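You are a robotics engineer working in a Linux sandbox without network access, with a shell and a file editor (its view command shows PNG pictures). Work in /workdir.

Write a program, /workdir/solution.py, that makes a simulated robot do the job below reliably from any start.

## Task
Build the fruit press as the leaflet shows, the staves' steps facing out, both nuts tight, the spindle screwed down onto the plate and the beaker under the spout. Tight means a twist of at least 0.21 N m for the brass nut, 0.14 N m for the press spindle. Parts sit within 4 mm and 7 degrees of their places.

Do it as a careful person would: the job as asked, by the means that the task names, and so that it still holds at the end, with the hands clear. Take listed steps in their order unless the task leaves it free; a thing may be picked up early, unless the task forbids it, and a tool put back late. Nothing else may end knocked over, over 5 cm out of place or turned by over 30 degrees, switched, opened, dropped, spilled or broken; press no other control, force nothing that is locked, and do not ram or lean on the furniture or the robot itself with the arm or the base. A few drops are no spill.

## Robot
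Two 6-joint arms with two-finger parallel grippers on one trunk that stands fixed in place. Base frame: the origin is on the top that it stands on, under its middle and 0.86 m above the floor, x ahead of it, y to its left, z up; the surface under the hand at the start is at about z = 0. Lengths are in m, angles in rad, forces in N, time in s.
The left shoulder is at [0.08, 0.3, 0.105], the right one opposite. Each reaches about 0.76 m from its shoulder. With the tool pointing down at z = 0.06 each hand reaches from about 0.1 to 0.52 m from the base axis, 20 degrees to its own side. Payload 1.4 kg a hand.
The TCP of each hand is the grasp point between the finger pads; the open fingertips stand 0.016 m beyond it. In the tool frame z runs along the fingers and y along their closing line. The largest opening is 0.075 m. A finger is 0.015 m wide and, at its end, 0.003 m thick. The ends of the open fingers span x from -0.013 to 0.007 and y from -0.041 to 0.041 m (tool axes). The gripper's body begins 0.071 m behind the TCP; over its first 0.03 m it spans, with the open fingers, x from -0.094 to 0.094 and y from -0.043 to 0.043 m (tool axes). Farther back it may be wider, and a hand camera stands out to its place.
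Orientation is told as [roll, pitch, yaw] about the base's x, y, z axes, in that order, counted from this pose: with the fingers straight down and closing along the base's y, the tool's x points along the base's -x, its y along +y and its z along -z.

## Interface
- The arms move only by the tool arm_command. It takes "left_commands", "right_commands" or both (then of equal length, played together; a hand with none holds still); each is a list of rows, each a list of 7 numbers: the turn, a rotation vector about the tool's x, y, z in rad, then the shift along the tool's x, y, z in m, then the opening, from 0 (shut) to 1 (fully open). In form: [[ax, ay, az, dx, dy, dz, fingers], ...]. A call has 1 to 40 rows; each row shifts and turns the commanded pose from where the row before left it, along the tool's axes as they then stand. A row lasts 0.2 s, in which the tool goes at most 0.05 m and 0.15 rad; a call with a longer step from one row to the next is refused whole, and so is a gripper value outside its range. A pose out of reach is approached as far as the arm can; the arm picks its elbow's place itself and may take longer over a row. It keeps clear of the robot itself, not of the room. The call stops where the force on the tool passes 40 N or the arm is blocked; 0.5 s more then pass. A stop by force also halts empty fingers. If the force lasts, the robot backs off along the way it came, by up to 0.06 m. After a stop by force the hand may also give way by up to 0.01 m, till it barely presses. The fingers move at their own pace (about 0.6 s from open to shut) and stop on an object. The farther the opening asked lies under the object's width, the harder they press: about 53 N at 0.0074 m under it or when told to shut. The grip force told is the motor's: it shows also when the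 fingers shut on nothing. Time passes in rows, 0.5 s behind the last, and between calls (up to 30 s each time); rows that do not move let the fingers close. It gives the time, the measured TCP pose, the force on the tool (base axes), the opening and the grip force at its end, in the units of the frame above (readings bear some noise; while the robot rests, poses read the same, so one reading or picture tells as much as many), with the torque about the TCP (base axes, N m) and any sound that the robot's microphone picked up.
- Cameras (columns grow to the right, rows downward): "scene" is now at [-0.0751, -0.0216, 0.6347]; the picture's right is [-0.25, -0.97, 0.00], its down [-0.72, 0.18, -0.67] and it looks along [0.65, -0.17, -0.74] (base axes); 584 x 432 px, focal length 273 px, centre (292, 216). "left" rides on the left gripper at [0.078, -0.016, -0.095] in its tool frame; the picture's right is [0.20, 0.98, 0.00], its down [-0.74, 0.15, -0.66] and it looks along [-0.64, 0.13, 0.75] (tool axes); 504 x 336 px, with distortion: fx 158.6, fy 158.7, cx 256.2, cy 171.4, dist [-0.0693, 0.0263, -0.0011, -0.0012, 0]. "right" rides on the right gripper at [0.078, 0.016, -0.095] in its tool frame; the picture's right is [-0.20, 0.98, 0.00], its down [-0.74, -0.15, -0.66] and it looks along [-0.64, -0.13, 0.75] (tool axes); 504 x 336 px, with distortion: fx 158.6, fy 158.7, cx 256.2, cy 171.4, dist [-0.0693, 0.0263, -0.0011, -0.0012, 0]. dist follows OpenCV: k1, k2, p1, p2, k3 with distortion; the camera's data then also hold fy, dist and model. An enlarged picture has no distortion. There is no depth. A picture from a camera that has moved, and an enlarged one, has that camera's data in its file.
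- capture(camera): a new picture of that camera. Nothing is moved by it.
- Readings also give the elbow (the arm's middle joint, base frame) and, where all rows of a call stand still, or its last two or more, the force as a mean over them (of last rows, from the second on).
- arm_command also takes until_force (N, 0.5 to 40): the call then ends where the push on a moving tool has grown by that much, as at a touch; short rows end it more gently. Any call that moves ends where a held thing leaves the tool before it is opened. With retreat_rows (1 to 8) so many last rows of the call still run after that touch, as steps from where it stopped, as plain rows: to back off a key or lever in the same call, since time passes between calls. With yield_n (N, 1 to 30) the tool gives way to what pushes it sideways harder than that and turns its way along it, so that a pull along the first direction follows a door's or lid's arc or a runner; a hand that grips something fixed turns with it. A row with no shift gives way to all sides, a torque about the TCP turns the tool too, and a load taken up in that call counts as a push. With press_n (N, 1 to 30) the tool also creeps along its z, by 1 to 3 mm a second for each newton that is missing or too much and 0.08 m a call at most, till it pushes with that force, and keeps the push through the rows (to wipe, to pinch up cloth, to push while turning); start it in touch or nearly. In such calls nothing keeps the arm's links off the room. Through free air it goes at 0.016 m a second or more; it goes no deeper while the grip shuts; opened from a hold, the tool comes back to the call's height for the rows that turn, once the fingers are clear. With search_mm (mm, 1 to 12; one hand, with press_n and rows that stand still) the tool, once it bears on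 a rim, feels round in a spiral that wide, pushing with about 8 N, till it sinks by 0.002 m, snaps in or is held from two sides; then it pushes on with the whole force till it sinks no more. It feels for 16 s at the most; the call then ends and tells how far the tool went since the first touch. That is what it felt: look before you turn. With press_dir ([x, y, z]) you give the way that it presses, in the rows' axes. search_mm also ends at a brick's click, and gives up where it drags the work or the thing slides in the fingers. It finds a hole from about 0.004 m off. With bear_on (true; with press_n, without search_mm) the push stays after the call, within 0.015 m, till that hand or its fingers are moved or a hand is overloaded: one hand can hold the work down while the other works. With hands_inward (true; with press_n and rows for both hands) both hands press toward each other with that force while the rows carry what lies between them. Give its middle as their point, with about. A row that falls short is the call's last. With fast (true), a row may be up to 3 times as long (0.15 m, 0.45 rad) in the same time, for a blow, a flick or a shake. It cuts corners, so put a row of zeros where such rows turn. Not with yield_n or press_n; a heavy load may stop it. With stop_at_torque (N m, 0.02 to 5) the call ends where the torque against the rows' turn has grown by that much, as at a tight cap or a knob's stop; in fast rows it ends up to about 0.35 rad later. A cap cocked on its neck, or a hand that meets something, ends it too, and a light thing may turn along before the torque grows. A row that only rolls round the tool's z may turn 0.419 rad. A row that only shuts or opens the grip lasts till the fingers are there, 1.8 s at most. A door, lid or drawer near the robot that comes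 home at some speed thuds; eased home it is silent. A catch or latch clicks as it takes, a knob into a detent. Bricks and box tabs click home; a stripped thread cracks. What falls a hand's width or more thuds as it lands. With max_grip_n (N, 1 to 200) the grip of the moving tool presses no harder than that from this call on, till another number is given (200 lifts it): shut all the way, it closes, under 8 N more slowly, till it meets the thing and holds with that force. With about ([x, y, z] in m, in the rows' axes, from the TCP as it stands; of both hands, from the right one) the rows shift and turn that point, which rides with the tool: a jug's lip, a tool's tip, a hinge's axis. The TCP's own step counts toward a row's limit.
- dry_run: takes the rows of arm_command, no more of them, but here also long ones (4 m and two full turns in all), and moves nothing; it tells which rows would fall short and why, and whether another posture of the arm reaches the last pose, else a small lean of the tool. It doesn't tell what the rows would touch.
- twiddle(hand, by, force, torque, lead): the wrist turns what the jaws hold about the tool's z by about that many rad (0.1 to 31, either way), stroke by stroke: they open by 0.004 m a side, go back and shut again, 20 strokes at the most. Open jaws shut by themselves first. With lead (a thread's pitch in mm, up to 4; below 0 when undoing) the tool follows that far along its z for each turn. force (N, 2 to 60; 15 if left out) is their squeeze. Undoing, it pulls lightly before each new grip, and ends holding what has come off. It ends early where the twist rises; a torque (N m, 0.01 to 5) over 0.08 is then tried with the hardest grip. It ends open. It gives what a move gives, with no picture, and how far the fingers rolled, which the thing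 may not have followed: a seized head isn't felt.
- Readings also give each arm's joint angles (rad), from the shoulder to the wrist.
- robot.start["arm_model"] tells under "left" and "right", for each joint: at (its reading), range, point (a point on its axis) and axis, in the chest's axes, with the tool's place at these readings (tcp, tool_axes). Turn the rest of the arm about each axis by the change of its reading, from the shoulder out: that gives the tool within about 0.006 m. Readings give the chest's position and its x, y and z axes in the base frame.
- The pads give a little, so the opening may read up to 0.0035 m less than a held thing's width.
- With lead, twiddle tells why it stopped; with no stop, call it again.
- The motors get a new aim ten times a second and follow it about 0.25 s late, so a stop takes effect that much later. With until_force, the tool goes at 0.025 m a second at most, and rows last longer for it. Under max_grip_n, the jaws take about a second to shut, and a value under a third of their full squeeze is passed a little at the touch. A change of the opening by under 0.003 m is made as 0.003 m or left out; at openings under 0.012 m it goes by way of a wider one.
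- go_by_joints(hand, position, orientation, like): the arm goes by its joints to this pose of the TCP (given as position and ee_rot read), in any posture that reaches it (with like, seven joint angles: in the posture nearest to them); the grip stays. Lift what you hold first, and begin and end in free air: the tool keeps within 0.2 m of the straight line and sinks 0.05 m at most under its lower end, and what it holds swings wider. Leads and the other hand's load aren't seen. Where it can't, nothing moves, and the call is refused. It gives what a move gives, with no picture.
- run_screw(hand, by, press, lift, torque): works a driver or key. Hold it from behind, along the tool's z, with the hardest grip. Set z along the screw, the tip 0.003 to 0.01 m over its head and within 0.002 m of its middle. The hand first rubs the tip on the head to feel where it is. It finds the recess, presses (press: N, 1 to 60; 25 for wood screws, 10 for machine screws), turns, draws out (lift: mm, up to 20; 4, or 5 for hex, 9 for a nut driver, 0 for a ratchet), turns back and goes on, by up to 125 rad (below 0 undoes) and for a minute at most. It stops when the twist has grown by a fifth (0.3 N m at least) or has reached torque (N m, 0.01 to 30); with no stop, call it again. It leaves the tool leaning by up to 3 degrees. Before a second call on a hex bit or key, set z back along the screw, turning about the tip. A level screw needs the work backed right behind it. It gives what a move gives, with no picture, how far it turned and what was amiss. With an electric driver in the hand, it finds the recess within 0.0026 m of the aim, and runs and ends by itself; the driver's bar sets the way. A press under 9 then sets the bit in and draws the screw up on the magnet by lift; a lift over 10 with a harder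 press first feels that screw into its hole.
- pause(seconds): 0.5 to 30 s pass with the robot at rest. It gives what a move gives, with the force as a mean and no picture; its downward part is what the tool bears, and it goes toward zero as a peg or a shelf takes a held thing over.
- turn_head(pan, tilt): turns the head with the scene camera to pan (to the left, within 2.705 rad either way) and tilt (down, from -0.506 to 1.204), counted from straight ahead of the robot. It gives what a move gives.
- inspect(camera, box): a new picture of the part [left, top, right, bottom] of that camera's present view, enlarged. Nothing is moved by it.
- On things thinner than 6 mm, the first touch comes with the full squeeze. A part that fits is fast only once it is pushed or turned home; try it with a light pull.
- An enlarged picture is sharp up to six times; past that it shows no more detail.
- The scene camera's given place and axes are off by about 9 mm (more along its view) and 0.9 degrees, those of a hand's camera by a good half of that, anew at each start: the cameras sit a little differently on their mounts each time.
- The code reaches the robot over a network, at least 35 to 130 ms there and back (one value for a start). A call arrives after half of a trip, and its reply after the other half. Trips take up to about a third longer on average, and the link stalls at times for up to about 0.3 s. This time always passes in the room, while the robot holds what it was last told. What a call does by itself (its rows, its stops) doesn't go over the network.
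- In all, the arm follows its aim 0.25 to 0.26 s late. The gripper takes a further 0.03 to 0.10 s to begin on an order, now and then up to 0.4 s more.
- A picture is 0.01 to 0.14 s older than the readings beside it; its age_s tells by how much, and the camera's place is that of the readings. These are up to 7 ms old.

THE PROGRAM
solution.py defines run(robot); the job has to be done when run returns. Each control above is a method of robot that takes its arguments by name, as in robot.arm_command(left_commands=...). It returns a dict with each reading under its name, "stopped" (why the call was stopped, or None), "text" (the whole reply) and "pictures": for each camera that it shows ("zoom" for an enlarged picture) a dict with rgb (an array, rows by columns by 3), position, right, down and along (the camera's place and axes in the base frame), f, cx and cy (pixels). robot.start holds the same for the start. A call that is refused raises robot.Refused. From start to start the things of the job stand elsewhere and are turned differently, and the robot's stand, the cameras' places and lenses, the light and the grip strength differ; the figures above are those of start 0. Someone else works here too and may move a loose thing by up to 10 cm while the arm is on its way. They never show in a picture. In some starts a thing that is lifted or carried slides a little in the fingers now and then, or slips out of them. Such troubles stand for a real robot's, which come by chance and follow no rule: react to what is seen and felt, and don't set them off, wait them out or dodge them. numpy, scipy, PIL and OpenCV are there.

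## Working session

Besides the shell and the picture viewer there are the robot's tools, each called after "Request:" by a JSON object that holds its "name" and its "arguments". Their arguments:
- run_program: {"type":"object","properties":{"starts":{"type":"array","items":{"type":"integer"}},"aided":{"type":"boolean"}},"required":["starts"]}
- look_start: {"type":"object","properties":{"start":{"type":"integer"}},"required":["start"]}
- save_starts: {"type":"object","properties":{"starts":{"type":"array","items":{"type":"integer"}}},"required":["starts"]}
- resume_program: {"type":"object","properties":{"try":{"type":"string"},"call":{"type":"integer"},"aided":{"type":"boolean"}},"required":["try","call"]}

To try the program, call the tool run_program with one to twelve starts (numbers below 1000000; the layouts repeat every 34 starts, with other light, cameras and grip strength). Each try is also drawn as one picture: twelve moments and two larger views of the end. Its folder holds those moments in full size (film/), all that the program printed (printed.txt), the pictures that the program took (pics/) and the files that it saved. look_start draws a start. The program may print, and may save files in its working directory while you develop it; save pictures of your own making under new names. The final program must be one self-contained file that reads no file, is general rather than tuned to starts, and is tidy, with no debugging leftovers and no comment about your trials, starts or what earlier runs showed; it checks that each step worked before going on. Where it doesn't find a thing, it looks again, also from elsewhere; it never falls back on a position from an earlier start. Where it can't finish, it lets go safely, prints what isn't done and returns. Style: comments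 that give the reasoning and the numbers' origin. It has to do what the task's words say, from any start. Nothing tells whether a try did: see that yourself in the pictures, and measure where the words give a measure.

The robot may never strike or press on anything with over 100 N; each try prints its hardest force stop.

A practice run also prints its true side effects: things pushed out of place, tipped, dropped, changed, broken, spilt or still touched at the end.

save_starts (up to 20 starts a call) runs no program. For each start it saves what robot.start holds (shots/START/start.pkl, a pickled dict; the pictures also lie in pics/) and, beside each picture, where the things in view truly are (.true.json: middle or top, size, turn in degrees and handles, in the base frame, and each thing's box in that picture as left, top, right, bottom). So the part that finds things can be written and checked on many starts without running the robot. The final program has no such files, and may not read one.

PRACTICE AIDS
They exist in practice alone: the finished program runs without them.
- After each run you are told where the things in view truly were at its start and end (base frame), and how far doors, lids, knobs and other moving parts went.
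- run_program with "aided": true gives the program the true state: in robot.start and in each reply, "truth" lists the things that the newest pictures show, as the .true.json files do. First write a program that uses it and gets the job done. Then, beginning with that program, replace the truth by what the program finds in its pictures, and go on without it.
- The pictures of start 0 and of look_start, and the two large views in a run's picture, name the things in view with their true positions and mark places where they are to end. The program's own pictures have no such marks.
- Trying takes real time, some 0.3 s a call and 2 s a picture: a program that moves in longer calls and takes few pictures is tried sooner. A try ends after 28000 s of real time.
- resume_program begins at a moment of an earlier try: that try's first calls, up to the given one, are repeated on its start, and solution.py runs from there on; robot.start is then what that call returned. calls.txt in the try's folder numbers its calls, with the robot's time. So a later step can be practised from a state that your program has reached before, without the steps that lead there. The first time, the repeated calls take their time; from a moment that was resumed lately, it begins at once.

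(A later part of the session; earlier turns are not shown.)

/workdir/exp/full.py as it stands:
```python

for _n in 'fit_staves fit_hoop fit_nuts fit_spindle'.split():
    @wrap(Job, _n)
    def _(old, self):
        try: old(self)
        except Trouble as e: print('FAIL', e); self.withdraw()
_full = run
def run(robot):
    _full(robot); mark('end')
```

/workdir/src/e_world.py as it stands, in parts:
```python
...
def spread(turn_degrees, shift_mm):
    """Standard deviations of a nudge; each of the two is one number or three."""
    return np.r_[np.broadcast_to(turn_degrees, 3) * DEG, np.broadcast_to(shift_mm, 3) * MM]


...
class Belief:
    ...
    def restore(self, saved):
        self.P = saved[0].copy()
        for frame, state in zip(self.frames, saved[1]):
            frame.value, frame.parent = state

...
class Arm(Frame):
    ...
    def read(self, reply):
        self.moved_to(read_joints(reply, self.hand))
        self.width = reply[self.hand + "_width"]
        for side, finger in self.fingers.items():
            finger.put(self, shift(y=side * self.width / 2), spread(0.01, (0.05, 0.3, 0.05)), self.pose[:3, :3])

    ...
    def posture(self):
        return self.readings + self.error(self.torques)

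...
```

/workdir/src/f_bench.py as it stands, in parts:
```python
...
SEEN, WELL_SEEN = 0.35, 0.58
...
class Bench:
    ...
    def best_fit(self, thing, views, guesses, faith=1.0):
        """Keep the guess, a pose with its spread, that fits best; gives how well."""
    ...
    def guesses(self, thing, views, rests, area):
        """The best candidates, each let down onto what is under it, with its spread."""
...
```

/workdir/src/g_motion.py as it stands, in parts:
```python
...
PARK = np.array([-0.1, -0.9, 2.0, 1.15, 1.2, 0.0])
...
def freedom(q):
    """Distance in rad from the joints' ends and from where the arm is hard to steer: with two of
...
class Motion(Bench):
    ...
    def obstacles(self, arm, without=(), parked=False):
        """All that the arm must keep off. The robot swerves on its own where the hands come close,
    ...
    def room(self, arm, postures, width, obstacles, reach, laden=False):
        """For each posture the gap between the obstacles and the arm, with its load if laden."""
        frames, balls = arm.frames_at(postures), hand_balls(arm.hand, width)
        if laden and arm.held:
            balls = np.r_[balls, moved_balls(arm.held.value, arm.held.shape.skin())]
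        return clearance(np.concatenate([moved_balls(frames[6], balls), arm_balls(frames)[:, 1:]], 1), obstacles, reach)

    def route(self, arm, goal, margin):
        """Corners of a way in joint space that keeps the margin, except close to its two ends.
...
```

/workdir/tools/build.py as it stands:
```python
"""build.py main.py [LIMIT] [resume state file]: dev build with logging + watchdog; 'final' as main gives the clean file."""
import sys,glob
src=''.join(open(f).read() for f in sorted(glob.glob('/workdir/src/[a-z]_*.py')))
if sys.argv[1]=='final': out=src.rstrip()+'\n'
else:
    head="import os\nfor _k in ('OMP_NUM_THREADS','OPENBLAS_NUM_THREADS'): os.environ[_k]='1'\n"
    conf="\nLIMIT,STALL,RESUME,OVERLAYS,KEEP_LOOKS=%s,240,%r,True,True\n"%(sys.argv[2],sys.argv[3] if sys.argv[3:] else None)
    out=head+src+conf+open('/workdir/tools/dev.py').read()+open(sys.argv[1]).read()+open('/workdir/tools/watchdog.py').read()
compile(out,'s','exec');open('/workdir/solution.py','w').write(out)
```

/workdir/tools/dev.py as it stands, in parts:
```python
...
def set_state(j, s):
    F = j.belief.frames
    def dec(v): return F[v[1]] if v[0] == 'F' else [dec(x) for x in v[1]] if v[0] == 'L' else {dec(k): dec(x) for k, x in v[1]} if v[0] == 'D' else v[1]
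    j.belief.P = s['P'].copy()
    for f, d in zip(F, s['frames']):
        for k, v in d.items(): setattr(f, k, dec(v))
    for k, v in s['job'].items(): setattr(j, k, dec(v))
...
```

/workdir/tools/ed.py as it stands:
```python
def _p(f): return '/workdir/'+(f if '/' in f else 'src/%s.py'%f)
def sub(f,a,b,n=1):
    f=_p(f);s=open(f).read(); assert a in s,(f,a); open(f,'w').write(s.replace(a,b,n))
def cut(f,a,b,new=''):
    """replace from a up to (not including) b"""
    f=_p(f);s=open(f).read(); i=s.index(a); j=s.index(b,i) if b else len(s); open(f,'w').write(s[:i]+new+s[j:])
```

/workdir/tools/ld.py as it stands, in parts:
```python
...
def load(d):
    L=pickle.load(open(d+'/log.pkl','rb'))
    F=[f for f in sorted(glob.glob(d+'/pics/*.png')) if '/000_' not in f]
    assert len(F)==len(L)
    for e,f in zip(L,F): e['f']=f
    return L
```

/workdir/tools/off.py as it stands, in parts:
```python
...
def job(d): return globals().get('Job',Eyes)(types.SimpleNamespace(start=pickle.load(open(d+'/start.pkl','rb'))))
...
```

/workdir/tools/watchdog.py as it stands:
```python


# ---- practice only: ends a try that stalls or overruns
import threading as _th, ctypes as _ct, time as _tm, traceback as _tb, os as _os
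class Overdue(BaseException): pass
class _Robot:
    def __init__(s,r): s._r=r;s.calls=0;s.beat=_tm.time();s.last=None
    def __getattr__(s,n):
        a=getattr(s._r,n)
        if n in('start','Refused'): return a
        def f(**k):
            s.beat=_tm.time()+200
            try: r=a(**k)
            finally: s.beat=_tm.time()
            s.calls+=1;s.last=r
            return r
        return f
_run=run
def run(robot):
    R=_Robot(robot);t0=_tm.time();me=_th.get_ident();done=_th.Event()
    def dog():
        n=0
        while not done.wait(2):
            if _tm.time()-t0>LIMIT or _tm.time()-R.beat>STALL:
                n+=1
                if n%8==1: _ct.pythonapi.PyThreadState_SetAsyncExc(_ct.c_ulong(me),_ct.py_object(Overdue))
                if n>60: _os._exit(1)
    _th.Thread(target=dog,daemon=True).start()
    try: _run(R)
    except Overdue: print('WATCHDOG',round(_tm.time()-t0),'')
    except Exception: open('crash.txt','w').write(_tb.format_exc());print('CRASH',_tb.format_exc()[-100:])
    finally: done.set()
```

```bash
cd /workdir && cat src/k_screws.py src/f_bench.py
```

```text
# ---------------------------------------------------------------- screwing

# A thread's pitch, and the height over its seat at which a part first meets it.
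Thread = collections.namedtuple("Thread", "pitch length")
THREADS = {"nut": Thread(NUT_PITCH * MM, (STUD_TOP - POST_TOP - BEAM_HEIGHT) * MM),
           "spindle": Thread(SPINDLE_PITCH * MM, (POST_TOP + BUSH_HEIGHT - PLATE_TOP) * MM)}
# In N m. The task asks for 0.21 and 0.14; friction in the joints can add 0.3 to what the motors tell.
TWIST = 0.55
FIRST_STROKE = 80 * DEG
# So light a grip slips when the part comes home in mid stroke, before the stand is dragged round.
RUNNING_GRIP = 10


class Screws(Hands):
    @staticmethod
    def arc(arm, tool, start, end, pace=0.135):
        """Aims that take the tool from one angle of a stroke toward another, as far as the joints allow."""
        share = np.cumsum([0.3, 0.65] + [1] * int(abs(end - start) / pace) + [0.6, 0.2])
        postures = arm.posture_for(np.array([tool(start + (end - start) * s) for s in share / share[-1]]))
        postures = postures[np.minimum.accumulate(joint_room(arm.readings_at(postures))) > 0.02]
        return arm.aims_along(postures) if len(postures) else []

    def start_thread(self, arm, goal):
        """Set the held part on its thread and turn it until it holds against a pull of some 4 N."""
        thing, tip = arm.held, np.eye(4)
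        mouth = shift(z=THREADS[thing.name].length) @ goal

        def tool(height, angle=0.0):
            return self.stand.pose @ shift(z=height) @ mouth @ rot_z(-angle) @ inv(thing.value)

        def progress():
            arm.strain(2)
            self.watch_joint(arm, tip, 0.4)
            T = inv(self.stand.pose @ mouth) @ thing.pose
            return T[2, 3], -yaw_of(T)

        def push(by):
            self.send(arm, between(arm.aim, shift(z=-by) @ arm.aim, 3 * MM))

        self.watch_joint(arm, tip, 1)
        for attempt in range(5):
            self.line_up(arm, tool, tip, 0.5 * MM, attempt)
            for _ in range(2):
                push(7 * MM)
                rest, _ = progress()
            with contextlib.suppress(Stopped):
                self.send(arm, self.arc(arm, lambda a: tool(rest - 7 * MM, a), 0, FIRST_STROKE, 0.07), stop_at_torque=0.3)
            self.unsettle(self.stand, 0.2)
            before, _ = progress()
            push(arm.lead()[5] - 14 * MM)
            after, angle = progress()
            if after < min(before + 3 * MM, 0):
                push(14 * MM)
                return
            self.send(arm, self.arc(arm, lambda a: tool(0.012, a), angle, 0))
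        raise Trouble("the %s does not catch its thread" % thing.name)

    def longest_stroke(self, thing, axis):
        """The arm and the grip that turn the part farthest in one go, all the way down, and how far.
        Steep grips are preferred, since the hand's camera sees over the beam from them."""
        way, step = self.stand.pose @ np.array([shift(z=(thing.value - axis)[2, 3] + 0.012) @ axis, axis]), 5 * DEG
        table = [g._replace(liking=1) for g in GRIPS[thing.name]
                 if abs(g.tool[1, 2]) < 0.01 and g.tool[0, 2] > 0.3 and g.tool[2, 2] < -0.1]
        steepness, best = np.array([1 - g.tool[2, 2] for g in table]), (0,)
        for arm in self.arms.values():
            ease = self.ease(arm, thing, way @ rot_z(np.arange(72 // len(thing.alike)) * step)[:, None], table, SPARE)
            runs = [np.zeros(len(table))]
            for row in np.tile(ease.swapaxes(0, 1).reshape(72, -1), (2, 1)):
                runs.append((runs[-1] + 1) * (row > 0.3))
            spans = (np.array(runs[1:]) - 1) * step
            k, g = np.unravel_index((spans * steepness).argmax(), spans.shape)
            if spans[k, g] * steepness[g] > best[0]:
                best = spans[k, g] * steepness[g], arm, table[g]._replace(tool=rot_z(k * step) @ table[g].tool), spans[k, g]
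        if not best[0]:
            raise Trouble("no hand can turn the %s" % thing.name)
        return best[1:]

    def tighten(self, arm, thing, span):
        """Turn on in small steps, by span at most; True once the twist is reached."""
        reached = 0
        while span > 0 and reached < 2:
            lever = (arm.pose - thing.pose)[:3, 3]
            twist = (self.reply[arm.hand + "_wrist_torque"] + np.cross(lever, self.reply[arm.hand + "_force"]))[2]
            reached = (reached + 1) * (twist > TWIST)
            step = np.interp(twist, (0.2, TWIST), (0.03, 0.01)) * (not reached)
            self.slide(arm, thing.pose @ rot_z(-step) @ inv(thing.pose) @ arm.pose, PINCH)
            span -= max(step, 0.008)
        return reached == 2

    def screw_down(self, thing, seat):
        """Turn a started part stroke by stroke until it is home and tight."""
        pitch, snug = THREADS[thing.name].pitch, False
        arm, grip, span = self.longest_stroke(thing, seat)
        wide, lead = grip.width + SPARE + 4 * MM, pitch / (2 * np.pi)

        def height():
            return (thing.value - seat)[2, 3]

        def tool(angle):
            return self.stand.pose @ seat @ shift(z=max(height() - lead * angle, 0)) @ rot_z(-angle) @ grip.tool

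        def look():
            self.unsettle(self.stand, 0.15)
            thing.loosen(spread((0.2, 0.2, 20), (0.1, 0.1, pitch / MM / 3)))
            self.watch([self.stand, thing], cloud(thing.corners().mean(0) - 0.04 * UP, 0.07), ["scene", arm.hand])

        upright = seat @ shift(z=height()) @ rot_z(yaw_of(thing.value))
        thing.put(self.stand, upright, spread((0.4, 0.4, 5), (0.4, 0.4, 0.7)))
        self.park(self.other(arm))
        self.rise(arm)
        arm.opening = wide
        self.travel(arm, arm.posture_for(shift(z=0.012) @ tool(0)))
        strokes = int(1.2 * (max(height(), 0) + 2 * MM) / (lead * span)) + 2
        for stroke in range(strokes + 4):
            if stroke % 3 == 0 or snug:
                look()
            self.settle(arm, tool(0), PINCH, 2 * MM)
            tight = False
            if snug or stroke >= strokes:
                self.shut(arm, thing, grip.width)
                tight, snug = self.tighten(arm, thing, min(span, 1.2)), False
            else:
                self.shut(arm, thing, grip.width, RUNNING_GRIP)
                try:
                    self.send(arm, self.arc(arm, tool, 0, span), stop_at_torque=0.15)
                except Stopped as stop:
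                    snug = "torque" in str(stop)
            angle = wrapped(yaw_of(grip.tool @ inv(arm.pose) @ self.stand.pose @ seat) - 1) + 1
            thing.value = shift(z=-np.clip(height() + MM, 0, lead * angle)) @ thing.value @ rot_z(-angle)
            self.send(arm, [wide] + ([] if tight else self.arc(arm, lambda a: shift(z=lead * a) @ tool(a), angle, 0)))
            if tight:
                arm.strain(3)
                self.rise(arm)
                look()
                if height() > 2.5 * MM:
                    raise Trouble("the %s binds before it is home" % thing.name)
                return
        raise Trouble("the %s does not come tight" % thing.name)


# ---------------------------------------------------------------- finding the things

# The ways in which a part can rest: which of its directions points down, and after how many
# degrees about the upright it looks the same again (0: always). The spindle leans on knob and tip.
UPRIGHT = (0, 0, -1)
RESTS = {"stave": [(UPRIGHT, 360), ((1, 0, 0), 360), ((-1, 0, 0), 360), ((0, 1, 0), 360), ((0, -1, 0), 360)],
         "hoop": [(UPRIGHT, 180)],
         "sieve": [(UPRIGHT, 0), ((1, 0, 0), 360)],
         "plate": [(UPRIGHT, 0), ((0.67, 0, 0.74), 360)],
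         "beam": [(UPRIGHT, 180), ((1, 0, 0), 360)],
         "nut": [(UPRIGHT, 0), ((1, 0, 0), 360), ((0, 0, 1), 0)],
         "spindle": [((*polar(0.968, roll), -0.25), 360) for roll in (0, 30)] + [((0, 0, 1), 60)],
         "beaker": [(UPRIGHT, 0), ((1, 0, 0), 360)]}
# An outline that lies on its thing has an edge under 0.5 to 0.9 of its length, a misplaced one under 0.3.
SEEN, WELL_SEEN = 0.35, 0.58
# Clutter is easily taken for the outlines of these, so they have to show a further sign.
SIGNS = {"nut": View.brass, "spindle": View.thread, "stave": View.wood}
LEANS = np.array([(0, 0)] + [polar(np.tan(a * DEG), d) for a in (4, 8, 12, 16, 21, 27) for d in range(0, 360, 20)])


def level(turn_degrees, shift_mm):
    """The spread of a thing that stands flat on something known."""
    return spread((0, 0, turn_degrees), (shift_mm, shift_mm, 0))


def resting(down):
    """The turn that makes this direction of a part point down."""
    down = unit(np.array(down, float))
    return pose(turn(unit(np.cross(down, -UP) + [1e-9, 0, 0]) * np.arccos(-down[2])))


def sign(thing, view, poses):
    return SIGNS[thing.name](view, poses) if thing.name in SIGNS else np.ones(len(poses))


def likeness(thing, views):
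    """1 where any of the views shows the thing's sign at least half clearly, down to 0 where none does."""
    return min(2 * max(sign(thing, view, (inv(view.camera.pose) @ thing.pose)[None])[0] for view in views), 1)


class Bench:
    """The things on the bench and the cameras that see them."""

    def __init__(self, robot):
        self.robot, self.belief = robot, Belief()
        belief = self.belief
        self.arms = {hand: Arm(belief, hand, robot.start) for hand in SIDE}
        self.head = Frame(belief, None, camera_pose(robot.start["pictures"]["scene"]), np.zeros(6))
        self.cameras = {"scene": self.head, **{hand: arm.camera for hand, arm in self.arms.items()}}
        self.stand = Thing(belief, "stand", stand_shape())
        self.mats = [Thing(belief, "mat", mat_shape(side), 1, 2.5) for side in SIDE]
        stave, nut = stave_shape(), nut_shape()
        self.staves = [Thing(belief, "stave", stave) for _ in range(10)]
        self.hoop = Thing(belief, "hoop", hoop_shape(), 2)
        self.sieve = Thing(belief, "sieve", sieve_shape(), ROUND)
        self.plate = Thing(belief, "plate", plate_shape(), ROUND)
        self.beam = Thing(belief, "beam", beam_shape(), 2)
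        self.nuts = [Thing(belief, "nut", nut, ROUND, 1.3) for _ in range(2)]
        self.spindle = Thing(belief, "spindle", spindle_shape(), 6, 1.5)
        self.beaker = Thing(belief, "beaker", beaker_shape(), ROUND)
        self.parts = [*self.staves, self.hoop, self.sieve, self.plate, self.beam, self.beaker, self.spindle, *self.nuts]
        self.fixed = [self.stand, *self.mats]
        self.surroundings, self.trunk = surroundings_shape(), trunk_shape()

    def scenery(self):
        return [(self.surroundings, self.mats[0].pose)] * self.mats[0].found + [(self.trunk, np.eye(4))]

    def heights(self):
        """A map of what things can rest on, in squares of 2 mm from x = 0 and y = -0.8 m on."""
        top = np.zeros((800, 400), np.float32)
        layers = [(apply(thing.pose, solid.corners), solid) for thing in self.fixed + self.parts
                  if thing.found and (thing in self.fixed or thing.parent in self.fixed) for solid in thing.shape.solids]
        for corners, solid in sorted(layers, key=lambda layer: layer[0][:, 2].max()):
            outline = cv2.convexHull(np.rint((corners[:, :2] + [0, 0.8]) / (2 * MM)).astype(np.int32))
            cv2.drawContours(top, [outline], 0, float(corners[:, 2].max()), 2 if solid.bore > 0.02 else -1)
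        return lambda p: top[np.rint(p[..., 1] / (2 * MM) + 400).astype(int).clip(0, 799),
                             np.rint(p[..., 0] / (2 * MM)).astype(int).clip(0, 399)]

    @staticmethod
    def settled(thing, poses, height_at):
        """The poses let down onto what is under them, leaning so that their middle lies lowest."""
        middle = thing.shape.middle()
        low = thing.shape.edges[thing.shape.edges[:, 6] == 0, :3] - middle
        low = low[np.argsort(low @ poses[0, 2, :3], kind="stable")[:len(low) // 4]]
        low = low[::1 + len(low) // 30] @ np.swapaxes(poses[:, :3, :3], 1, 2)
        centres = poses[:, :3, :] @ np.r_[middle, 1]
        ground = height_at(low + centres[:, None])
        needed = ((ground - low[..., 2])[..., None] - low[..., :2] @ LEANS.T).max(1)
        lean = LEANS[(needed + 0.002 * norm(LEANS, axis=1)).argmin(1)] * (np.ptp(ground, axis=1) > MM)[:, None]
        centres[:, 2] = needed.min(1)
        return pose(turn(np.c_[lean[:, 1], -lean[:, 0], 0 * lean[:, 0]]) @ poses[:, :3, :3], centres) @ shift(*-middle)

    def in_sight(self, points, eyes, ignored):
        """For each eye, which of the points no solid hides."""
        seen = np.ones((len(eyes), len(points)), bool)
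        for shape, T in [solid for frame in self.belief.frames if frame not in ignored for solid in frame.solids()]:
            local = apply(inv(T), points)
            seen &= [~shape.hides(local, eye) for eye in apply(inv(T), eyes)]
        return seen

    def open_to(self, view, thing, places):
        """The places that nothing hides. Where other brass or the mash shows, a nut could not be told."""
        eye = view.camera.pose[:3, 3]
        for part, height, radius in [(self.beam, BUSH_HEIGHT, 22), (self.sieve, MASH_HEIGHT, 48),
                                     *((nut, 8, 16) for nut in self.nuts)]:
            if thing in self.nuts and part.found:
                decoy = Balls(np.r_[apply(part.pose, UP * height * MM), radius * MM][None])
                places = places[~decoy.hides(2 * places - eye, eye)]
        return places[self.in_sight(places, [eye], [part for part in self.parts if part.parent is thing])[0]]

    def candidates(self, thing, views, rests, area, step, height_at, yaws=None):
        """The poses in the area at which the views show most of the thing's outline."""
        middle, radius, low, high = thing.shape.middle(), thing.shape.radius(), area.min(0), area.max(0)
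        grid = np.mgrid[low[0]:high[0]:step, low[1]:high[1]:step, 0:1].reshape(3, -1).T
        grid[:, 2] = height_at(grid)
        grid = grid[clearance(np.c_[grid + 0.02 * UP, 0 * grid[:, 0]][:, None], self.scenery(), MM) > -0.03]
        scored = []
        for down, period in rests:
            lying = resting(down) @ shift(*-middle)
            places = grid - UP * min(apply(lying, solid.corners)[:, 2].min() for solid in thing.shape.solids)
            count = int(period * DEG * radius / (1.5 * step)) + 1
            for view in views:
                back = inv(view.camera.pose)
                here = self.open_to(view, thing, places[view.holds(apply(back, places))])
                for yaw in (np.arange(count) * period * DEG / count if yaws is None else yaws) if len(here) else ():
                    turned = rot_z(yaw) @ lying
                    poses = pose(back[:3, :3] @ turned[:3, :3], apply(back, here + turned[:3, 3]))
                    poses = poses[sign(thing, view, poses) > 0.35]
                    if len(poses):
                        central = pose(poses[0, :3, :3], poses[:, :3, 3].mean(0))
                        outline = Outline(view, thing.shape, central, [(thing.shape, central)], 0, whole=True)
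                        poses = poses[np.argsort(-outline.scores(poses, 0.7 * step, 17))[:len(poses) // 12 + 20]]
                        score = outline.scores(poses, 0.7 * step) * sign(thing, view, poses)
                        scored += [(score[i], view.camera.pose @ poses[i]) for i in np.argsort(-score)[:40]]
        best = []
        for _, T in sorted(scored, key=lambda pair: -pair[0])[:600]:
            if len(best) < 8 and all(abs(apply(T, thing.shape.corners()) - apply(B, thing.shape.corners())).max()
                                     > 0.6 * radius for B in best):
                best.append(T)
        return best

    def best_fit(self, thing, views, guesses, faith=1.0):
        """Keep the guess, a pose with its spread, that fits best; gives how well."""
        before, best = self.belief.saved(), (0.0, self.belief.saved())
        for T, sigma in guesses:
            thing.put(None, T, np.zeros(6))
            thing.loosen(sigma, pivot=apply(T, thing.shape.middle()))
            support, length = self.belief.fit(views, [thing], faith).get(thing, (0, 0))
            if thing in self.staves:
                support = min(support, 1.2 * self.belief.weakest(views, thing))
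            score = support * length / (length + 5) * likeness(thing, views)
            if score > best[0] and self.has_room(thing):
                best = score, self.belief.saved()
            self.belief.restore(before)
        thing.found = best[0] > SEEN
        self.belief.restore(best[1] if thing.found else before)
        return best[0]

    def has_room(self, thing):
        """False where it would lie inside another thing, or is that thing itself."""
        points = apply(thing.pose, thing.shape.edges[:, :3] * 0.9 + 0.1 * thing.shape.middle())
        others = [(other.shape, other.pose) for other in self.fixed + self.parts if other.found and other is not thing]
        gaps = clearance(np.c_[points, 0 * points[:, 0]][:, None], others + self.scenery(), MM)
        return np.mean(gaps < -0.4 * MM) < 0.4 and np.mean(gaps < -2.5 * MM) < 0.1 and not any(
            other.found and other is not thing and norm(other.corners().mean(0) - points.mean(0)) < 0.013
            for other in self.parts if other.name == thing.name)

    def guesses(self, thing, views, rests, area):
        """The best candidates, each let down onto what is under it, with its spread."""
        height_at, rng = self.heights(), self.belief.rng
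        step, middle = np.clip(thing.shape.radius() / 10, 3 * MM, 5 * MM), thing.shape.middle()
        guesses = []
        for T in self.candidates(thing, views, rests, area, step, height_at)[:8 if thing.name in SIGNS else 4]:
            T = T @ shift(*middle)
            view = max(views, key=lambda v: -norm(v.pixels((inv(v.camera.pose) @ T)[:3, 3]) - v.size / 2))
            back = inv(view.camera.pose)
            for sigma, slack in ((spread((0, 0, 6), 5), 2 * MM), (spread((0, 0, 2), 1.5), MM)):
                level = nudged(T, rng.normal(size=(250, 6)) * sigma)
                poses = back @ self.settled(thing, level @ shift(*-middle), height_at)
                outline = Outline(view, thing.shape, poses[0], [(thing.shape, poses[0])], 0, whole=True)
                score = outline.scores(poses, slack) * (0.3 + sign(thing, view, poses)).clip(0, 1)
                T = level[score.argmax()]
            rest = view.camera.pose @ poses[score.argmax()]
            flat = abs(rest[2, :3] - T[2, :3]).max() < 0.01 and thing is not self.spindle
            guesses.append((rest, spread((2, 2, 4), (3, 3, 1)) if flat else spread(8, (5, 5, 3))))
        return guesses

    def search(self, thing, views, area, hints=()):
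        """Find a part that rests anywhere among the points of the area, or sticks near one of the hinted poses.
        Most parts nearly always stand upright, which is far quicker to try. A nut's two sides are
        so alike that it is only thought to lie upside down after a fall."""
        before, rests = self.belief.saved(), RESTS[thing.name][:2 if thing in self.nuts and not thing.fell else None]
        hinted = [(T, spread((3, 3, 8), (2, 2, 5))) for T in hints]
        for some in [rests[:1]] * (thing not in (*self.nuts, self.spindle) and not thing.fell) + [rests]:
            self.belief.restore(before)
            thing.found = False
            score = self.best_fit(thing, views, self.guesses(thing, views, some, area) + hinted)
            if score > WELL_SEEN:
                break
        return score

    def find_stand(self, view):
        self.stand.found = False
        guesses = self.candidates(self.stand, [view], [(UPRIGHT, 0)], np.array([(0.2, -0.35), (0.6, 0.35)]), 7 * MM,
                                  lambda p: 0, np.arange(-40, 41, 5) * DEG)
        return self.best_fit(self.stand, [view], [(T, level(4, 30)) for T in guesses[:3]], 0.005) > SEEN

    def find_mats(self, views):
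        """The mats lie side by side with the stand between them; the staves stand between rails."""
        stand, (left, right), fit = self.stand, self.mats, self.belief.fit
        fit(views, [stand], 0.02)
        left.put(stand, shift(0.05, 0.272), spread((0, 0, 2), (25, 6, 0)), stand.pose[:3, :3])
        left.hand_to(None)
        for i, stave in enumerate(self.staves):
            stave.put(left, shift((i // 5 - 0.5) * 0.067, (2 - i % 5) * 0.052, MAT_TOP * MM), level(1, 0.6))
        for faith in (0.001, 0.02):
            fit(views, [left, *self.staves], faith)
        right.put(left, shift(0, -0.544), level(0.3, 6))
        self.beam.put(right, shift(0.0335, 0, 0.022), level(0.5, 1))
        self.hoop.put(left, shift(-0.1465, 0.04, 0.02), level(2, 1.5))
        for faith in (0.001, 0.02):
            fit(views, [right, self.beam], faith)
        fit(views, [self.hoop], 0.02)
        return fit(views, [thing for thing in self.fixed + self.parts if thing.found])
```

```bash
cd /workdir && grep "SEARCH" /tmp/mock/log.txt | head -12 | cut -c1-120; grep SEARCH runs/014_start1/log.txt | head -12 | cut -c1-120
```

```text
16 8/6/6 SEARCH sieve 12 0.62 [332.3 -67.7  14. ] lean 1
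16 8/8/9 SEARCH plate 12 0.57 [171.  -47.   44.6] lean 128
16 8/9/9 SEARCH beaker 12 0.74 [238.8 316.   11.8] lean 1
59 77/11/11 SEARCH sieve 2 0.42 [334.1 -69.5  12. ] lean 0
62 80/12/12 SEARCH plate 2 0.37 [187.2 -49.3   9.7] lean 0
66 88/12/13 SEARCH beaker 2 0.37 [238.9 316.1  11.5] lean 1
78 88/25/25 SEARCH spindle 12 0.70 [ 333.9 -140.3   12.9] lean 76
78 88/32/32 SEARCH nut 12 0.57 [ 167.3 -159.3   11.6] lean 4
78 88/37/37 SEARCH nut 12 0.45 [ 118.6 -145.7   -0.1] lean 3
82 95/38/38 SEARCH spindle 2 0.33 [ 334.  -140.3   12.9] lean 76
85 96/39/39 SEARCH nut 2 0.28 [ 167.2 -159.3   11.6] lean 4
88 99/40/40 SEARCH nut 2 0.21 [ 118.6 -145.7   -0.1] lean 3
16 9/22/3 SEARCH sieve 12 0.64 [332.2 -67.7  14.1] lean 1
16 9/23/3 SEARCH plate 12 0.79 [188.7 -47.8   9.5] lean 0
16 9/25/4 SEARCH beaker 12 0.78 [240.8 317.5  11.8] lean 0
59 82/108/7 SEARCH sieve 2 0.72 [332.9 -71.6  12. ] lean 0
64 93/118/8 SEARCH plate 2 0.73 [185.9 -51.3  10.8] lean 0
70 102/129/8 SEARCH beaker 2 0.71 [237.9 313.3  12.2] lean 0
85 109/197/21 SEARCH spindle 12 0.64 [ 332.8 -142.1   12.5] lean 75
85 109/221/27 SEARCH nut 12 0.58 [ 166.3 -161.4   11.6] lean 4
85 109/242/33 SEARCH nut 12 0.44 [ 118.4 -147.6   -0. ] lean 1
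88 138/263/34 SEARCH spindle 2 0.58 [ 330.1 -141.2   16.7] lean 75
93 146/271/35 SEARCH nut 2 0.50 [ 166.1 -161.9   11.8] lean 3
98 154/279/35 SEARCH nut 2 0.56 [ 118.  -148.    -0.4] lean 2
```

```bash
cd /workdir && cat > /tmp/e.py <<'EOF'
exec(open('tools/ed.py').read())
sub('f_bench','''        hinted = [(T, spread((3, 3, 8), (2, 2, 5))) for T in hints]
        for some in [rests[:1]] * (thing not in (*self.nuts, self.spindle) and not thing.fell) + [rests]:
            self.belief.restore(before)
            thing.found = False
            score = self.best_fit(thing, views, self.guesses(thing, views, some, area) + hinted)
            if score > WELL_SEEN:
                break
''','''        guesses = [(T, spread((3, 3, 8), (2, 2, 5))) for T in hints]
        for some in (rests,) if thing in (*self.nuts, self.spindle) else (rests[:1], rests[1:]):
            self.belief.restore(before)
            thing.found = False
            guesses += self.guesses(thing, views, some, area)
            score = self.best_fit(thing, views, guesses)
            if score > WELL_SEEN and not thing.fell:
                break
''')
EOF
python /tmp/e.py; grep -n "TROUBLE" runs/014_start2/log.txt | cut -c1-110 | head -20; ls runs/014_start2/trouble*
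```

```text
1086:913 927/1429/108 TROUBLE the stave does not go in
1459:1177 1171/1813/127 TROUBLE the stave does not come up
1478:1190 1183/1827/128 TROUBLE the stave does not come up
1522:1222 1208/1866/130 TROUBLE the stave does not come to sit in its place
1563:1265 1252/1923/137 TROUBLE the hoop does not come up
1596:1286 1270/1948/137 TROUBLE the right arm was stopped: stopped in row 1 (right hand): the force on the too
1753:1393 1382/2177/142 TROUBLE the right arm was stopped: stopped in row 8 (right hand): the force on the too
1920:1502 1495/2417/147 TROUBLE the hoop does not go in
1931:1509 1502/2429/147 TROUBLE the right arm was stopped: out of reach
1933:1509 1502/2429/147 TROUBLE no grip takes the hoop to its place
1934:1509 1502/2429/147 TROUBLE no grip takes the hoop to its place
1935:1509 1502/2429/148 TROUBLE no grip takes the hoop to its place
1936:1509 1502/2429/148 TROUBLE no grip takes the hoop to its place
1937:1509 1502/2429/148 TROUBLE no grip takes the hoop to its place
2088:1673 1669/2705/168 TROUBLE the beam does not come up
2103:1696 1697/2742/176 TROUBLE no grip takes the beam to its place
2202:1768 1769/2846/180 TROUBLE the right arm was stopped: out of reach
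2211:1772 1774/2852/181 TROUBLE something is in the right arm's way
2226:1794 1812/2897/194 TROUBLE no grip takes the nut to its place
2232:1798 1814/2901/195 TROUBLE the right arm finds no clear way
runs/014_start2/trouble_1177.pkl
runs/014_start2/trouble_1190.pkl
runs/014_start2/trouble_1222.pkl
runs/014_start2/trouble_1265.pkl
runs/014_start2/trouble_1286.pkl
runs/014_start2/trouble_1393.pkl
runs/014_start2/trouble_1502.pkl
runs/014_start2/trouble_1509.pkl
runs/014_start2/trouble_1673.pkl
runs/014_start2/trouble_1696.pkl
runs/014_start2/trouble_1768.pkl
runs/014_start2/trouble_1772.pkl
runs/014_start2/trouble_1794.pkl
runs/014_start2/trouble_1798.pkl
runs/014_start2/trouble_1799.pkl
runs/014_start2/trouble_1800.pkl
runs/014_start2/trouble_1801.pkl
runs/014_start2/trouble_1802.pkl
runs/014_start2/trouble_1803.pkl
runs/014_start2/trouble_1804.pkl
runs/014_start2/trouble_1805.pkl
runs/014_start2/trouble_1806.pkl
runs/014_start2/trouble_1807.pkl
runs/014_start2/trouble_1808.pkl
runs/014_start2/trouble_1809.pkl
runs/014_start2/trouble_1810.pkl
runs/014_start2/trouble_1811.pkl
runs/014_start2/trouble_1812.pkl
runs/014_start2/trouble_1813.pkl
runs/014_start2/trouble_1814.pkl
runs/014_start2/trouble_1815.pkl
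runs/014_start2/trouble_1816.pkl
runs/014_start2/trouble_1817.pkl
runs/014_start2/trouble_1818.pkl
runs/014_start2/trouble_1819.pkl
runs/014_start2/trouble_1820.pkl
runs/014_start2/trouble_1821.pkl
runs/014_start2/trouble_1822.pkl
runs/014_start2/trouble_1823.pkl
runs/014_start2/trouble_1824.pkl
runs/014_start2/trouble_913.pkl
```

```bash
cd /workdir && cat src/e_world.py
```

```text
# ---------------------------------------------------------------- what is known, and how surely

ROUND = 24  # a round thing is planned for in steps of 15 degrees


def spread(turn_degrees, shift_mm):
    """Standard deviations of a nudge; each of the two is one number or three."""
    return np.r_[np.broadcast_to(turn_degrees, 3) * DEG, np.broadcast_to(shift_mm, 3) * MM]


def carried(J, lever):
    """The Jacobian of a nudge, moved to a point that rides along at that lever."""
    return np.r_[J[:3], J[3:] + np.cross(J[:3].T, lever).T]


def both(R):
    return np.kron(np.eye(2), R)


class Belief:
    """A Kalman filter over the errors of the arms and cameras and over the poses of the things."""

    def __init__(self):
        self.frames = []
        self.P = np.zeros((0, 0))
        self.rng = np.random.default_rng(0)

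    def add(self, frame, sigma):
        frame.where = slice(len(self.P), len(self.P) + len(sigma))
        self.frames.append(frame)
        self.P = np.pad(self.P, (0, len(sigma)))
        self.P[frame.where, frame.where] = np.diag(np.square(sigma))

    def move(self, step):
        for frame in self.frames:
            frame.move(step[frame.where])

    def saved(self):
        return self.P.copy(), [(frame.value, frame.parent) for frame in self.frames]

    def restore(self, saved):
        self.P = saved[0].copy()
        for frame, state in zip(self.frames, saved[1]):
            frame.value, frame.parent = state

    def tell(self, A, miss, sigma):
        """Take in that A times the state is off by miss, give or take sigma."""
        gain = self.P @ A.T @ inv(A @ self.P @ A.T + np.diag(np.square(sigma)))
        self.move(gain @ miss)
        self.P -= gain @ A @ self.P

    def sights(self, views, things, apart=2.2):
        """Outline, Jacobian and thing for each thing that a view shows enough of."""
        solids = [solid for frame in self.frames for solid in frame.solids()]
        middles = np.array([apply(T, shape.middle()) for shape, T in solids])
        radii = np.array([shape.radius() for shape, _ in solids])
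        sights = []
        for view in views:
            back = inv(view.camera.pose)
            for thing in things:
                middle, radius = apply(back @ thing.pose, thing.shape.middle()), thing.shape.radius()
                if middle[2] > 2 * radius and not view.holds(middle, -2 * radius * view.f / middle[2]):
                    continue
                between = Balls(np.c_[apply(back, middles), radii + radius]).crossed(middle[None], np.zeros(3))[0]
                blockers = [(solids[i][0], back @ solids[i][1]) for i in np.flatnonzero(between)]
                outline = Outline(view, thing.shape, back @ thing.pose, blockers, apart)
                if outline.weight.sum() > 3:
                    sights.append((outline, thing.jacobian_from(view.camera), thing))
        return sights

    def doubt(self, outline, A):
        """How far, in m, the outline may be off across its edges."""
        J = outline.jacobian(outline.pose)
        return np.sqrt(((J @ (A @ self.P @ A.T)) * J).sum(1).mean()) / outline.zoom

    def hunt(self, sights):
        """Try thousands of likely states, ever closer round the best; gives the step to that one."""
        A = max(sights, key=lambda s: s[0].weight.sum() * self.doubt(s[0], s[1]))[1]
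        root = np.linalg.cholesky(A @ self.P @ A.T + 1e-14 * np.eye(6))
        steps = self.P @ A.T @ inv(root).T
        weights = np.sqrt([outline.weight.sum() for outline, _, _ in sights])
        weights /= weights.sum()
        slack = 0.8 * weights @ [self.doubt(outline, A) for outline, A, _ in sights]
        tries = self.rng.normal(size=(1500, 6)) * self.rng.uniform(0.3, 1.6, (1500, 1))
        for width in (0.4, 0.28, 0.18, 0.1, 0.06, 0.0):
            score = -0.003 * (tries ** 2).sum(1)
            for (outline, A, _), weight in zip(sights, weights):
                poses = nudged(outline.pose, tries @ (A @ steps).T)
                score += weight * outline.scores(poses, max(slack, 0.5 * MM), int(160 * weight) + 5)
            best = tries[np.argsort(-score)[:30]]
            tries = np.r_[best, np.repeat(best, 20, 0) + width * self.rng.normal(size=(600, 6))]
            slack *= 0.62
        return steps @ best[:5].mean(0) if best[:5].std(0).max() < 0.5 else steps @ best[0]

    def fit(self, views, things, faith=1.0):
        """Lay the things' outlines onto the views' edges. Gives, for each thing that shows, the
        share of its outline that has an edge under it and the length of that outline.
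        With a faith under 1 the result is only a first guess, and most of the doubt stays."""
        sights = self.sights(views, things)
        if not sights:
            return {}
        doubt = np.average([self.doubt(o, A) for o, A, _ in sights], weights=[o.weight.sum() for o, _, _ in sights])
        total = np.zeros(len(self.P))
        if doubt > 0.8 * MM:
            total = self.hunt(self.sights(views, things, 0))
            self.move(total)
        for _ in range(4):
            sights = self.sights(views, things) if total.any() else sights
            step, after, support = self.refine(sights, total, faith)
            self.move(step)
            total += step
            if all(abs(o.jacobian(o.pose) @ (A @ step)).mean() < o.blur() for o, A, _ in sights):
                break
        self.P = (after + after.T) / 2
        return {thing: (found / length, length) for thing, (found, length) in support.items()}

    def weakest(self, views, thing):
        """The least of the supports by which the edges fix the thing along its three axes. A long part
        fits any pair of parallel lines, but only where it truly lies do its ends have edges too."""
        found, length = np.full(3, 0.5), np.ones(3)
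        for outline, _, _ in self.sights(views, [thing]):
            outline.measure(int(8 * outline.blur() + 1))
            shares = outline.weight[:, None] * (unit(outline.jacobian(outline.pose)[:, 3:]) @ outline.pose[:3, :3]) ** 2
            found += outline.misses(outline.pose, outline.blur())[1] @ shares
            length += shares.sum(0)
        return (found / length).min()

    def refine(self, sights, so_far, faith):
        """Robust least squares, ever stricter about which edges count."""
        used = np.flatnonzero(sum(abs(A).sum(0) for _, A, _ in sights))
        cross, step = self.P[:, used], np.zeros(len(self.P))
        for outline, _, _ in sights:
            outline.measure(int(8 * outline.blur() + 1))
        for scale in (3.5, 3.0, 2.4, 1.8, 1.4, 1.1, 1.0):
            H, pull, support = np.zeros((len(used),) * 2), np.zeros(len(used)), {}
            for outline, A, thing in sights:
                T = nudged(outline.pose, A @ step)
                miss, trust = outline.misses(T, scale * outline.blur())
                w = trust * outline.weight
                support[thing] = support.get(thing, 0) + np.array([w.sum(), outline.weight.sum()])
                # Neighbouring points share their errors, so a whole outline counts as a few dozen.
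                w = w / (1 + w.sum() / 30) / (0.5 * scale * outline.blur() * thing.roughness) ** 2
                J = outline.jacobian(T)
                H += A[:, used].T @ (J.T @ (J * w[:, None])) @ A[:, used]
                pull += A[:, used].T @ (J.T @ (w * miss))
            pull += H @ (so_far + step)[used]
            step = cross @ np.linalg.solve(np.eye(len(H)) + H @ cross[used], pull) - so_far
        return step, self.P - cross @ np.linalg.solve(np.eye(len(H)) / faith + H @ cross[used], H @ cross.T), support


class Frame:
    """An uncertain pose in the axes of a parent, which is another frame or, if None, the base."""

    def __init__(self, belief, parent, local, sigma):
        self.belief, self.parent, self.value = belief, parent, local
        belief.add(self, sigma)

    @property
    def pose(self):
        return self.parent.pose @ self.value if self.parent else self.value

    def move(self, step):
        self.value = nudged(self.value, step)

    def solids(self):
        return []

    def jacobian(self):
        if not self.parent:
            J, axes = np.zeros((6, len(self.belief.P))), np.eye(3)
        else:
            axes = self.parent.pose[:3, :3]
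            J = carried(self.parent.jacobian(), axes @ self.value[:3, 3])
        J[:, self.where] = both(axes)
        return J

    def jacobian_from(self, other):
        """How this frame is nudged, as seen from the other, when the state changes."""
        if not other:
            return self.jacobian()
        T = other.pose
        return both(T[:3, :3].T) @ (self.jacobian() - carried(other.jacobian(), self.pose[:3, 3] - T[:3, 3]))

    def loosen(self, sigma, axes=np.eye(3), pivot=None):
        """It may have moved by so much about and along axes through a pivot, all in the base frame."""
        R = both(axes) if pivot is None else carried(both(axes), self.pose[:3, 3] - pivot)
        R = both(self.parent.pose[:3, :3].T) @ R if self.parent else R
        self.belief.P[self.where, self.where] += R @ np.diag(np.square(sigma)) @ R.T

    def put(self, parent, local, sigma, axes=np.eye(3)):
        self.parent, self.value = parent, local
        self.belief.P[self.where] = self.belief.P[:, self.where] = 0
        self.loosen(sigma, axes)

    def hand_to(self, parent):
        """From now on it rides with that parent."""
        F = np.eye(len(self.belief.P))
        F[self.where] = self.jacobian_from(parent)
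        self.belief.P = F @ self.belief.P @ F.T
        self.parent, self.value = parent, inv(parent.pose) @ self.pose if parent else self.pose


class Thing(Frame):
    """A thing that looks the same in so many turns about its upright; roughness is that of its model."""

    def __init__(self, belief, name, shape, turns=1, roughness=1.0):
        super().__init__(belief, None, np.eye(4), np.zeros(6))
        self.name, self.shape, self.roughness = name, shape, roughness
        self.round, self.alike = turns == ROUND, rot_z(np.arange(turns) * 2 * np.pi / turns)
        self.found = self.fell = False
        self.down = -UP

    def move(self, step):
        spin = self.value[:3, 2] * (self.value[:3, 2] @ step[:3]) * self.round
        super().move(step - np.r_[spin, 0, 0, 0])

    def put(self, parent, local, sigma, axes=np.eye(3)):
        super().put(parent, local, sigma, axes)
        self.found = True

    def solids(self):
        return [(self.shape, self.pose)] if self.found else []

    def corners(self):
        return apply(self.pose, self.shape.corners())


# A joint truly stands at its reading plus an offset, a sag for each N m of weight on it, its
# backlash (taken up by the weight, or else by the last move) and some play that changes as it moves.
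# The arm's foot may be tilted. The sizes come from fitting this model to pictures of the stand.
OFFSET = np.array([1.2, 1.0, 1.4, 1.8, 1.8, 1.8]) * DEG
SAG, SAG_SPREAD = np.array([0, 0.04, 0.03, 0.33, 0.65, 0]) * DEG, np.array([0, 0.02, 0.03, 0.12, 0.25, 0]) * DEG
LOADED_SLACK, TRAILING_SLACK = np.array([[0, 0.15, 0.15, 0.15, 0.07, 0], [0.15, 0.02, 0.02, 0.02, 0.04, 0.04]]) * DEG
PLAY = np.array([0.08, 0.06, 0.06, 0.09, 0.12, 0.15]) * DEG
FOOT, FOOT_SPREAD = spread((0, -1, 0), 0), spread((0.4, 0.6, 0), 3)
# The parts' masses in kg and the motors' stiffness in N m a rad, both from how far a laden arm droops.
MASSES = {"sieve": 0.28, "beam": 0.38, "hoop": 0.15, "spindle": 0.1}
STIFFNESS = np.array([160.0, 160.0, 160.0, 10.0, 10.0, 10.0])
# A moving joint trails its command by about so many rad.
FRICTION = np.array([0.005, 0.007, 0.009, 0.007, 0.008, 0.007])


class Arm(Frame):
    """The frame of a tool as it truly lies. Postures are true joint angles unless called readings."""

    def __init__(self, belief, hand, start):
        self.foot = Frame(belief, None, nudged(shift(*shoulder(hand)), FOOT), FOOT_SPREAD)
        super().__init__(belief, None, np.r_[np.zeros(6), SAG, np.zeros(6)], np.r_[OFFSET, SAG_SPREAD, PLAY])
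        self.hand, self.readings, self.slack = hand, read_joints(start, hand), np.zeros(6)
        self.mount = inv(forward(hand, self.readings)) @ camera_pose(start["pictures"][hand])
        self.camera = Frame(belief, self, self.mount, spread(0.6, 4.5))
        self.fingers = {side: Thing(belief, "finger", finger_shape(side)) for side in (1, -1)}
        self.palm, self.held = palm_shape(self.mount), None
        self.read(start)
        self.aim, self.opening = read_pose(start, hand), self.width
        self.barred = np.full((1, 6), 9.0)

    def read(self, reply):
        self.moved_to(read_joints(reply, self.hand))
        self.width = reply[self.hand + "_width"]
        for side, finger in self.fingers.items():
            finger.put(self, shift(y=side * self.width / 2), spread(0.01, (0.05, 0.3, 0.05)), self.pose[:3, :3])

    def moved_to(self, readings):
        kept = np.exp(-norm(readings - self.readings) / 0.25)
        play, P = slice(self.where.stop - 6, self.where.stop), self.belief.P
        P[play] *= kept
        P[:, play] *= kept
        P[play, play] += np.diag(PLAY ** 2) * (1 - kept ** 2)
        self.value = np.r_[self.value[:12], self.value[12:] * kept]
        self.slack = self.slack_after(readings - self.readings)
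        self.readings, self.torques = readings, self.weight_on_joints(readings)

    def slack_after(self, turns):
        return np.clip(self.slack - turns, -TRAILING_SLACK, TRAILING_SLACK)

    def weight_on_joints(self, readings):
        return gravity_torques(self.hand, readings, MASSES.get(self.held.name, 0) if self.held else 0)

    def strain(self, times):
        """A touch or a load bends the joints unseen, by so many times their play."""
        play = slice(self.where.stop - 6, self.where.stop)
        self.belief.P[play, play] += np.diag((times * PLAY) ** 2)

    def error(self, torques):
        return (self.value[:6] + self.value[6:12] * torques + self.value[12:]
                + self.slack + LOADED_SLACK * np.tanh(torques / 0.03))

    def readings_at(self, postures):
        return postures - self.error(self.weight_on_joints(postures - self.error(self.torques)))

    def aims_along(self, postures):
        """The commands under which the arm passes these postures, for all its friction and its load."""
        leads = [np.zeros(6)]
        for step in np.diff(postures, axis=0, prepend=[self.posture]):
            leads.append(np.clip(leads[-1] + step, -FRICTION, FRICTION))
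        droop = (self.weight_on_joints(postures) - gravity_torques(self.hand, postures)) / STIFFNESS
        return list(forward(self.hand, self.readings_at(postures) - droop + leads[1:]))

    def lead(self):
        """The nudge by which the command is ahead of the tool's reading."""
        return gap(forward(self.hand, self.readings), self.aim)

    def eased(self, limit):
        """The command with its lead cut to this length; a turn counts by the 0.2 m from wrist to tool."""
        lead = self.lead()
        return nudged(forward(self.hand, self.readings), lead * limit / max(limit, norm(lead[3:]), 0.2 * norm(lead[:3])))

    def posture_for(self, tools):
        return inverse(self.hand, shift(*shoulder(self.hand)) @ inv(self.foot.pose) @ tools)

    def frames_at(self, postures):
        return links(self.hand, postures, self.foot.pose)

    @property
    def posture(self):
        return self.readings + self.error(self.torques)

    @property
    def frames(self):
        return remembered_links(self.hand, tuple(self.posture), tuple(self.foot.pose.flat))

    @property
    def pose(self):
        return self.frames[6]

    def move(self, step):
        self.value = self.value + step

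    def jacobian(self):
        J = carried(self.foot.jacobian(), (self.pose - self.foot.pose)[:3, 3])
        by_joint = arm_jacobian(self.hand, self.frames)
        J[:, self.where] = np.c_[by_joint, by_joint * self.torques, by_joint]
        return J

    def solids(self):
        motor = moved_balls(self.pose, BODY_BALLS[BODY_BALLS[:, 3] > 0.03])
        return [(self.palm, self.pose), (ball_shape(np.r_[arm_balls(self.frames), motor]), np.eye(4))]


@functools.lru_cache(16)
def remembered_links(hand, q, foot):
    return links(hand, q, np.reshape(foot, (4, 4)))


def ball_shape(balls):
    shape = Shape()
    shape.solids.append(Balls(balls))
    return shape
```

```bash
cd /workdir && tools/lg 014 2 1768 1800 200 | tail -22; cat > /tmp/t.py <<'EOF'
exec(open('/workdir/tools/off.py').read())
d='/workdir/runs/014_start2'
j=job(d);set_state(j,pickle.load(open(d+'/trouble_1798.pkl','rb')))
a=j.arms['right'];print(a.posture.round(2).tolist(),a.held,a.opening,a.width, freedom(a.posture), j.arms['left'].posture.round(2).tolist())
obs=j.obstacles(a)
print([round(float(j.room(a,a.posture[None],a.opening,[o],0.03,True)[0])*1e3) for o in obs])
print([round(float(j.room(a,PARK[None],a.opening,[o],0.03,True)[0])*1e3) for o in obs])
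t=time.time()
try: print(j.route(a,PARK,0.025))
except Trouble as e: print(e)
print(time.time()-t)
EOF
timeout 200 python /tmp/t.py
```

```text
1769 r slide 3 at [-181.4 -304.1 50.8] F [-1.6 0.1 -1.8] w 42.9 0.0 stops so far: 2 the hardest at 43 N
1770 PLAN nut 16 right score 0.10 home w 28 tilt 45 [ 0. 0. 12.]
1771 r slide 3 at [-181. -304.2 92. ] F [0.2 0.8 -0.1] w 42.9 0.0 stops so far: 2 the hardest at 43 N
1772 r slide 3 at [-180.6 -304.7 132.7] F [1.5 0.8 -1.8] w 42.9 0.0 stops so far: 2 the hardest at 43 N
1772 TROUBLE something is in the right arm's way
1773 r slide 3 at [-180.7 -305.7 160.7] F [0.9 0.9 -1.2] w 42.9 0.0 stops so far: 2 the hardest at 43 N
1775 r slide 1 at [-180.6 -306. 171.4] F [-0.4 0.5 -0.9] w 42.9 0.1 stops so far: 2 the hardest at 43 N
1776 r travel<park 37 at [ -91.2 -122.9 253.2] F [0.2 -1.0 0.5] w 42.9 0.0 stops so far: 2 the hardest at 43 N
1788 SEARCH nut 12 0.41 [ 124.4 -430. -2.6] lean 4
1789 r slide 4 at [ -90.6 -122.2 297.8] F [-0.2 -0.9 -2.0] w 42.9 0.1 stops so far: 2 the hardest at 43 N
1790 r travel<attend 35 at [-140. -301.8 116.1] F [-0.3 0.1 -0.9] w 42.9 0.0 stops so far: 2 the hardest at 43 N
1791 SEARCH nut 1 0.53 [ 125.4 -429.5 0. ] lean 2
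1792 r slide 2 at [-143.9 -299.7 132.2] F [-1.4 0.6 -0.8] w 42.9 0.1 stops so far: 2 the hardest at 43 N
1793 r travel<attend 13 at [-200.3 -269.8 140.8] F [1.5 -0.5 0.3] w 42.9 0.0 stops so far: 2 the hardest at 43 N
1794 look r nut 0.60/107 | [ 4.5 -1.4 -0.2 -0.4 -0.7 -3.4]
1794 TROUBLE no grip takes the nut to its place
1795 r slide 2 at [-200.5 -270.2 166.7] F [-1.4 0.5 -2.5] w 42.9 0.1 stops so far: 2 the hardest at 43 N
1797 look s MISSING nut 0.18/64 | [ 0. -0. -0. -0. -0. -0.]
1798 r slide 2 at [-200.5 -270.9 186.7] F [-0.4 -0.4 -2.1] w 42.9 0.1 stops so far: 2 the hardest at 43 N
1798 TROUBLE the right arm finds no clear way
1799 TROUBLE the right arm finds no clear way
1800 TROUBLE the right arm finds no clear way
[-0.69, -0.72, 1.99, 1.55, 1.85, 0.17] None 0.0432 0.0429 -0.010832047509088172 [-0.1, -0.9, 2.0, 1.14, 1.2, 0.0]
[30, 30, 30, 30, 30, 30, 30, 30, 30, 30, 30, 30, 30, 1, 30, 30, 30, 30, 30, 30, 30, 30, 30]
[30, 30, 30, 30, 30, 30, 30, 30, 30, 30, 30, 30, 30, 30, 30, 30, 30, 30, 30, 30, 30, 30, 30]
the right arm finds no clear way
1.4731652736663818
```

```bash
cd /workdir && python tools/build.py exp/full.py 7000 && time OMP_NUM_THREADS=1 timeout 570 python tools/mock.py 1 | tail -2
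```

```text
D3 D3 D3 3 3 3 3 D3 DD3 DD3 ho3 si3 Gave up: no grip takes the plate to its place. Not done: plate, beam, nuts, spindle, beaker, last look.
125.03263473510742
real	2m7.919s
user	2m5.063s
sys	0m0.695s
```

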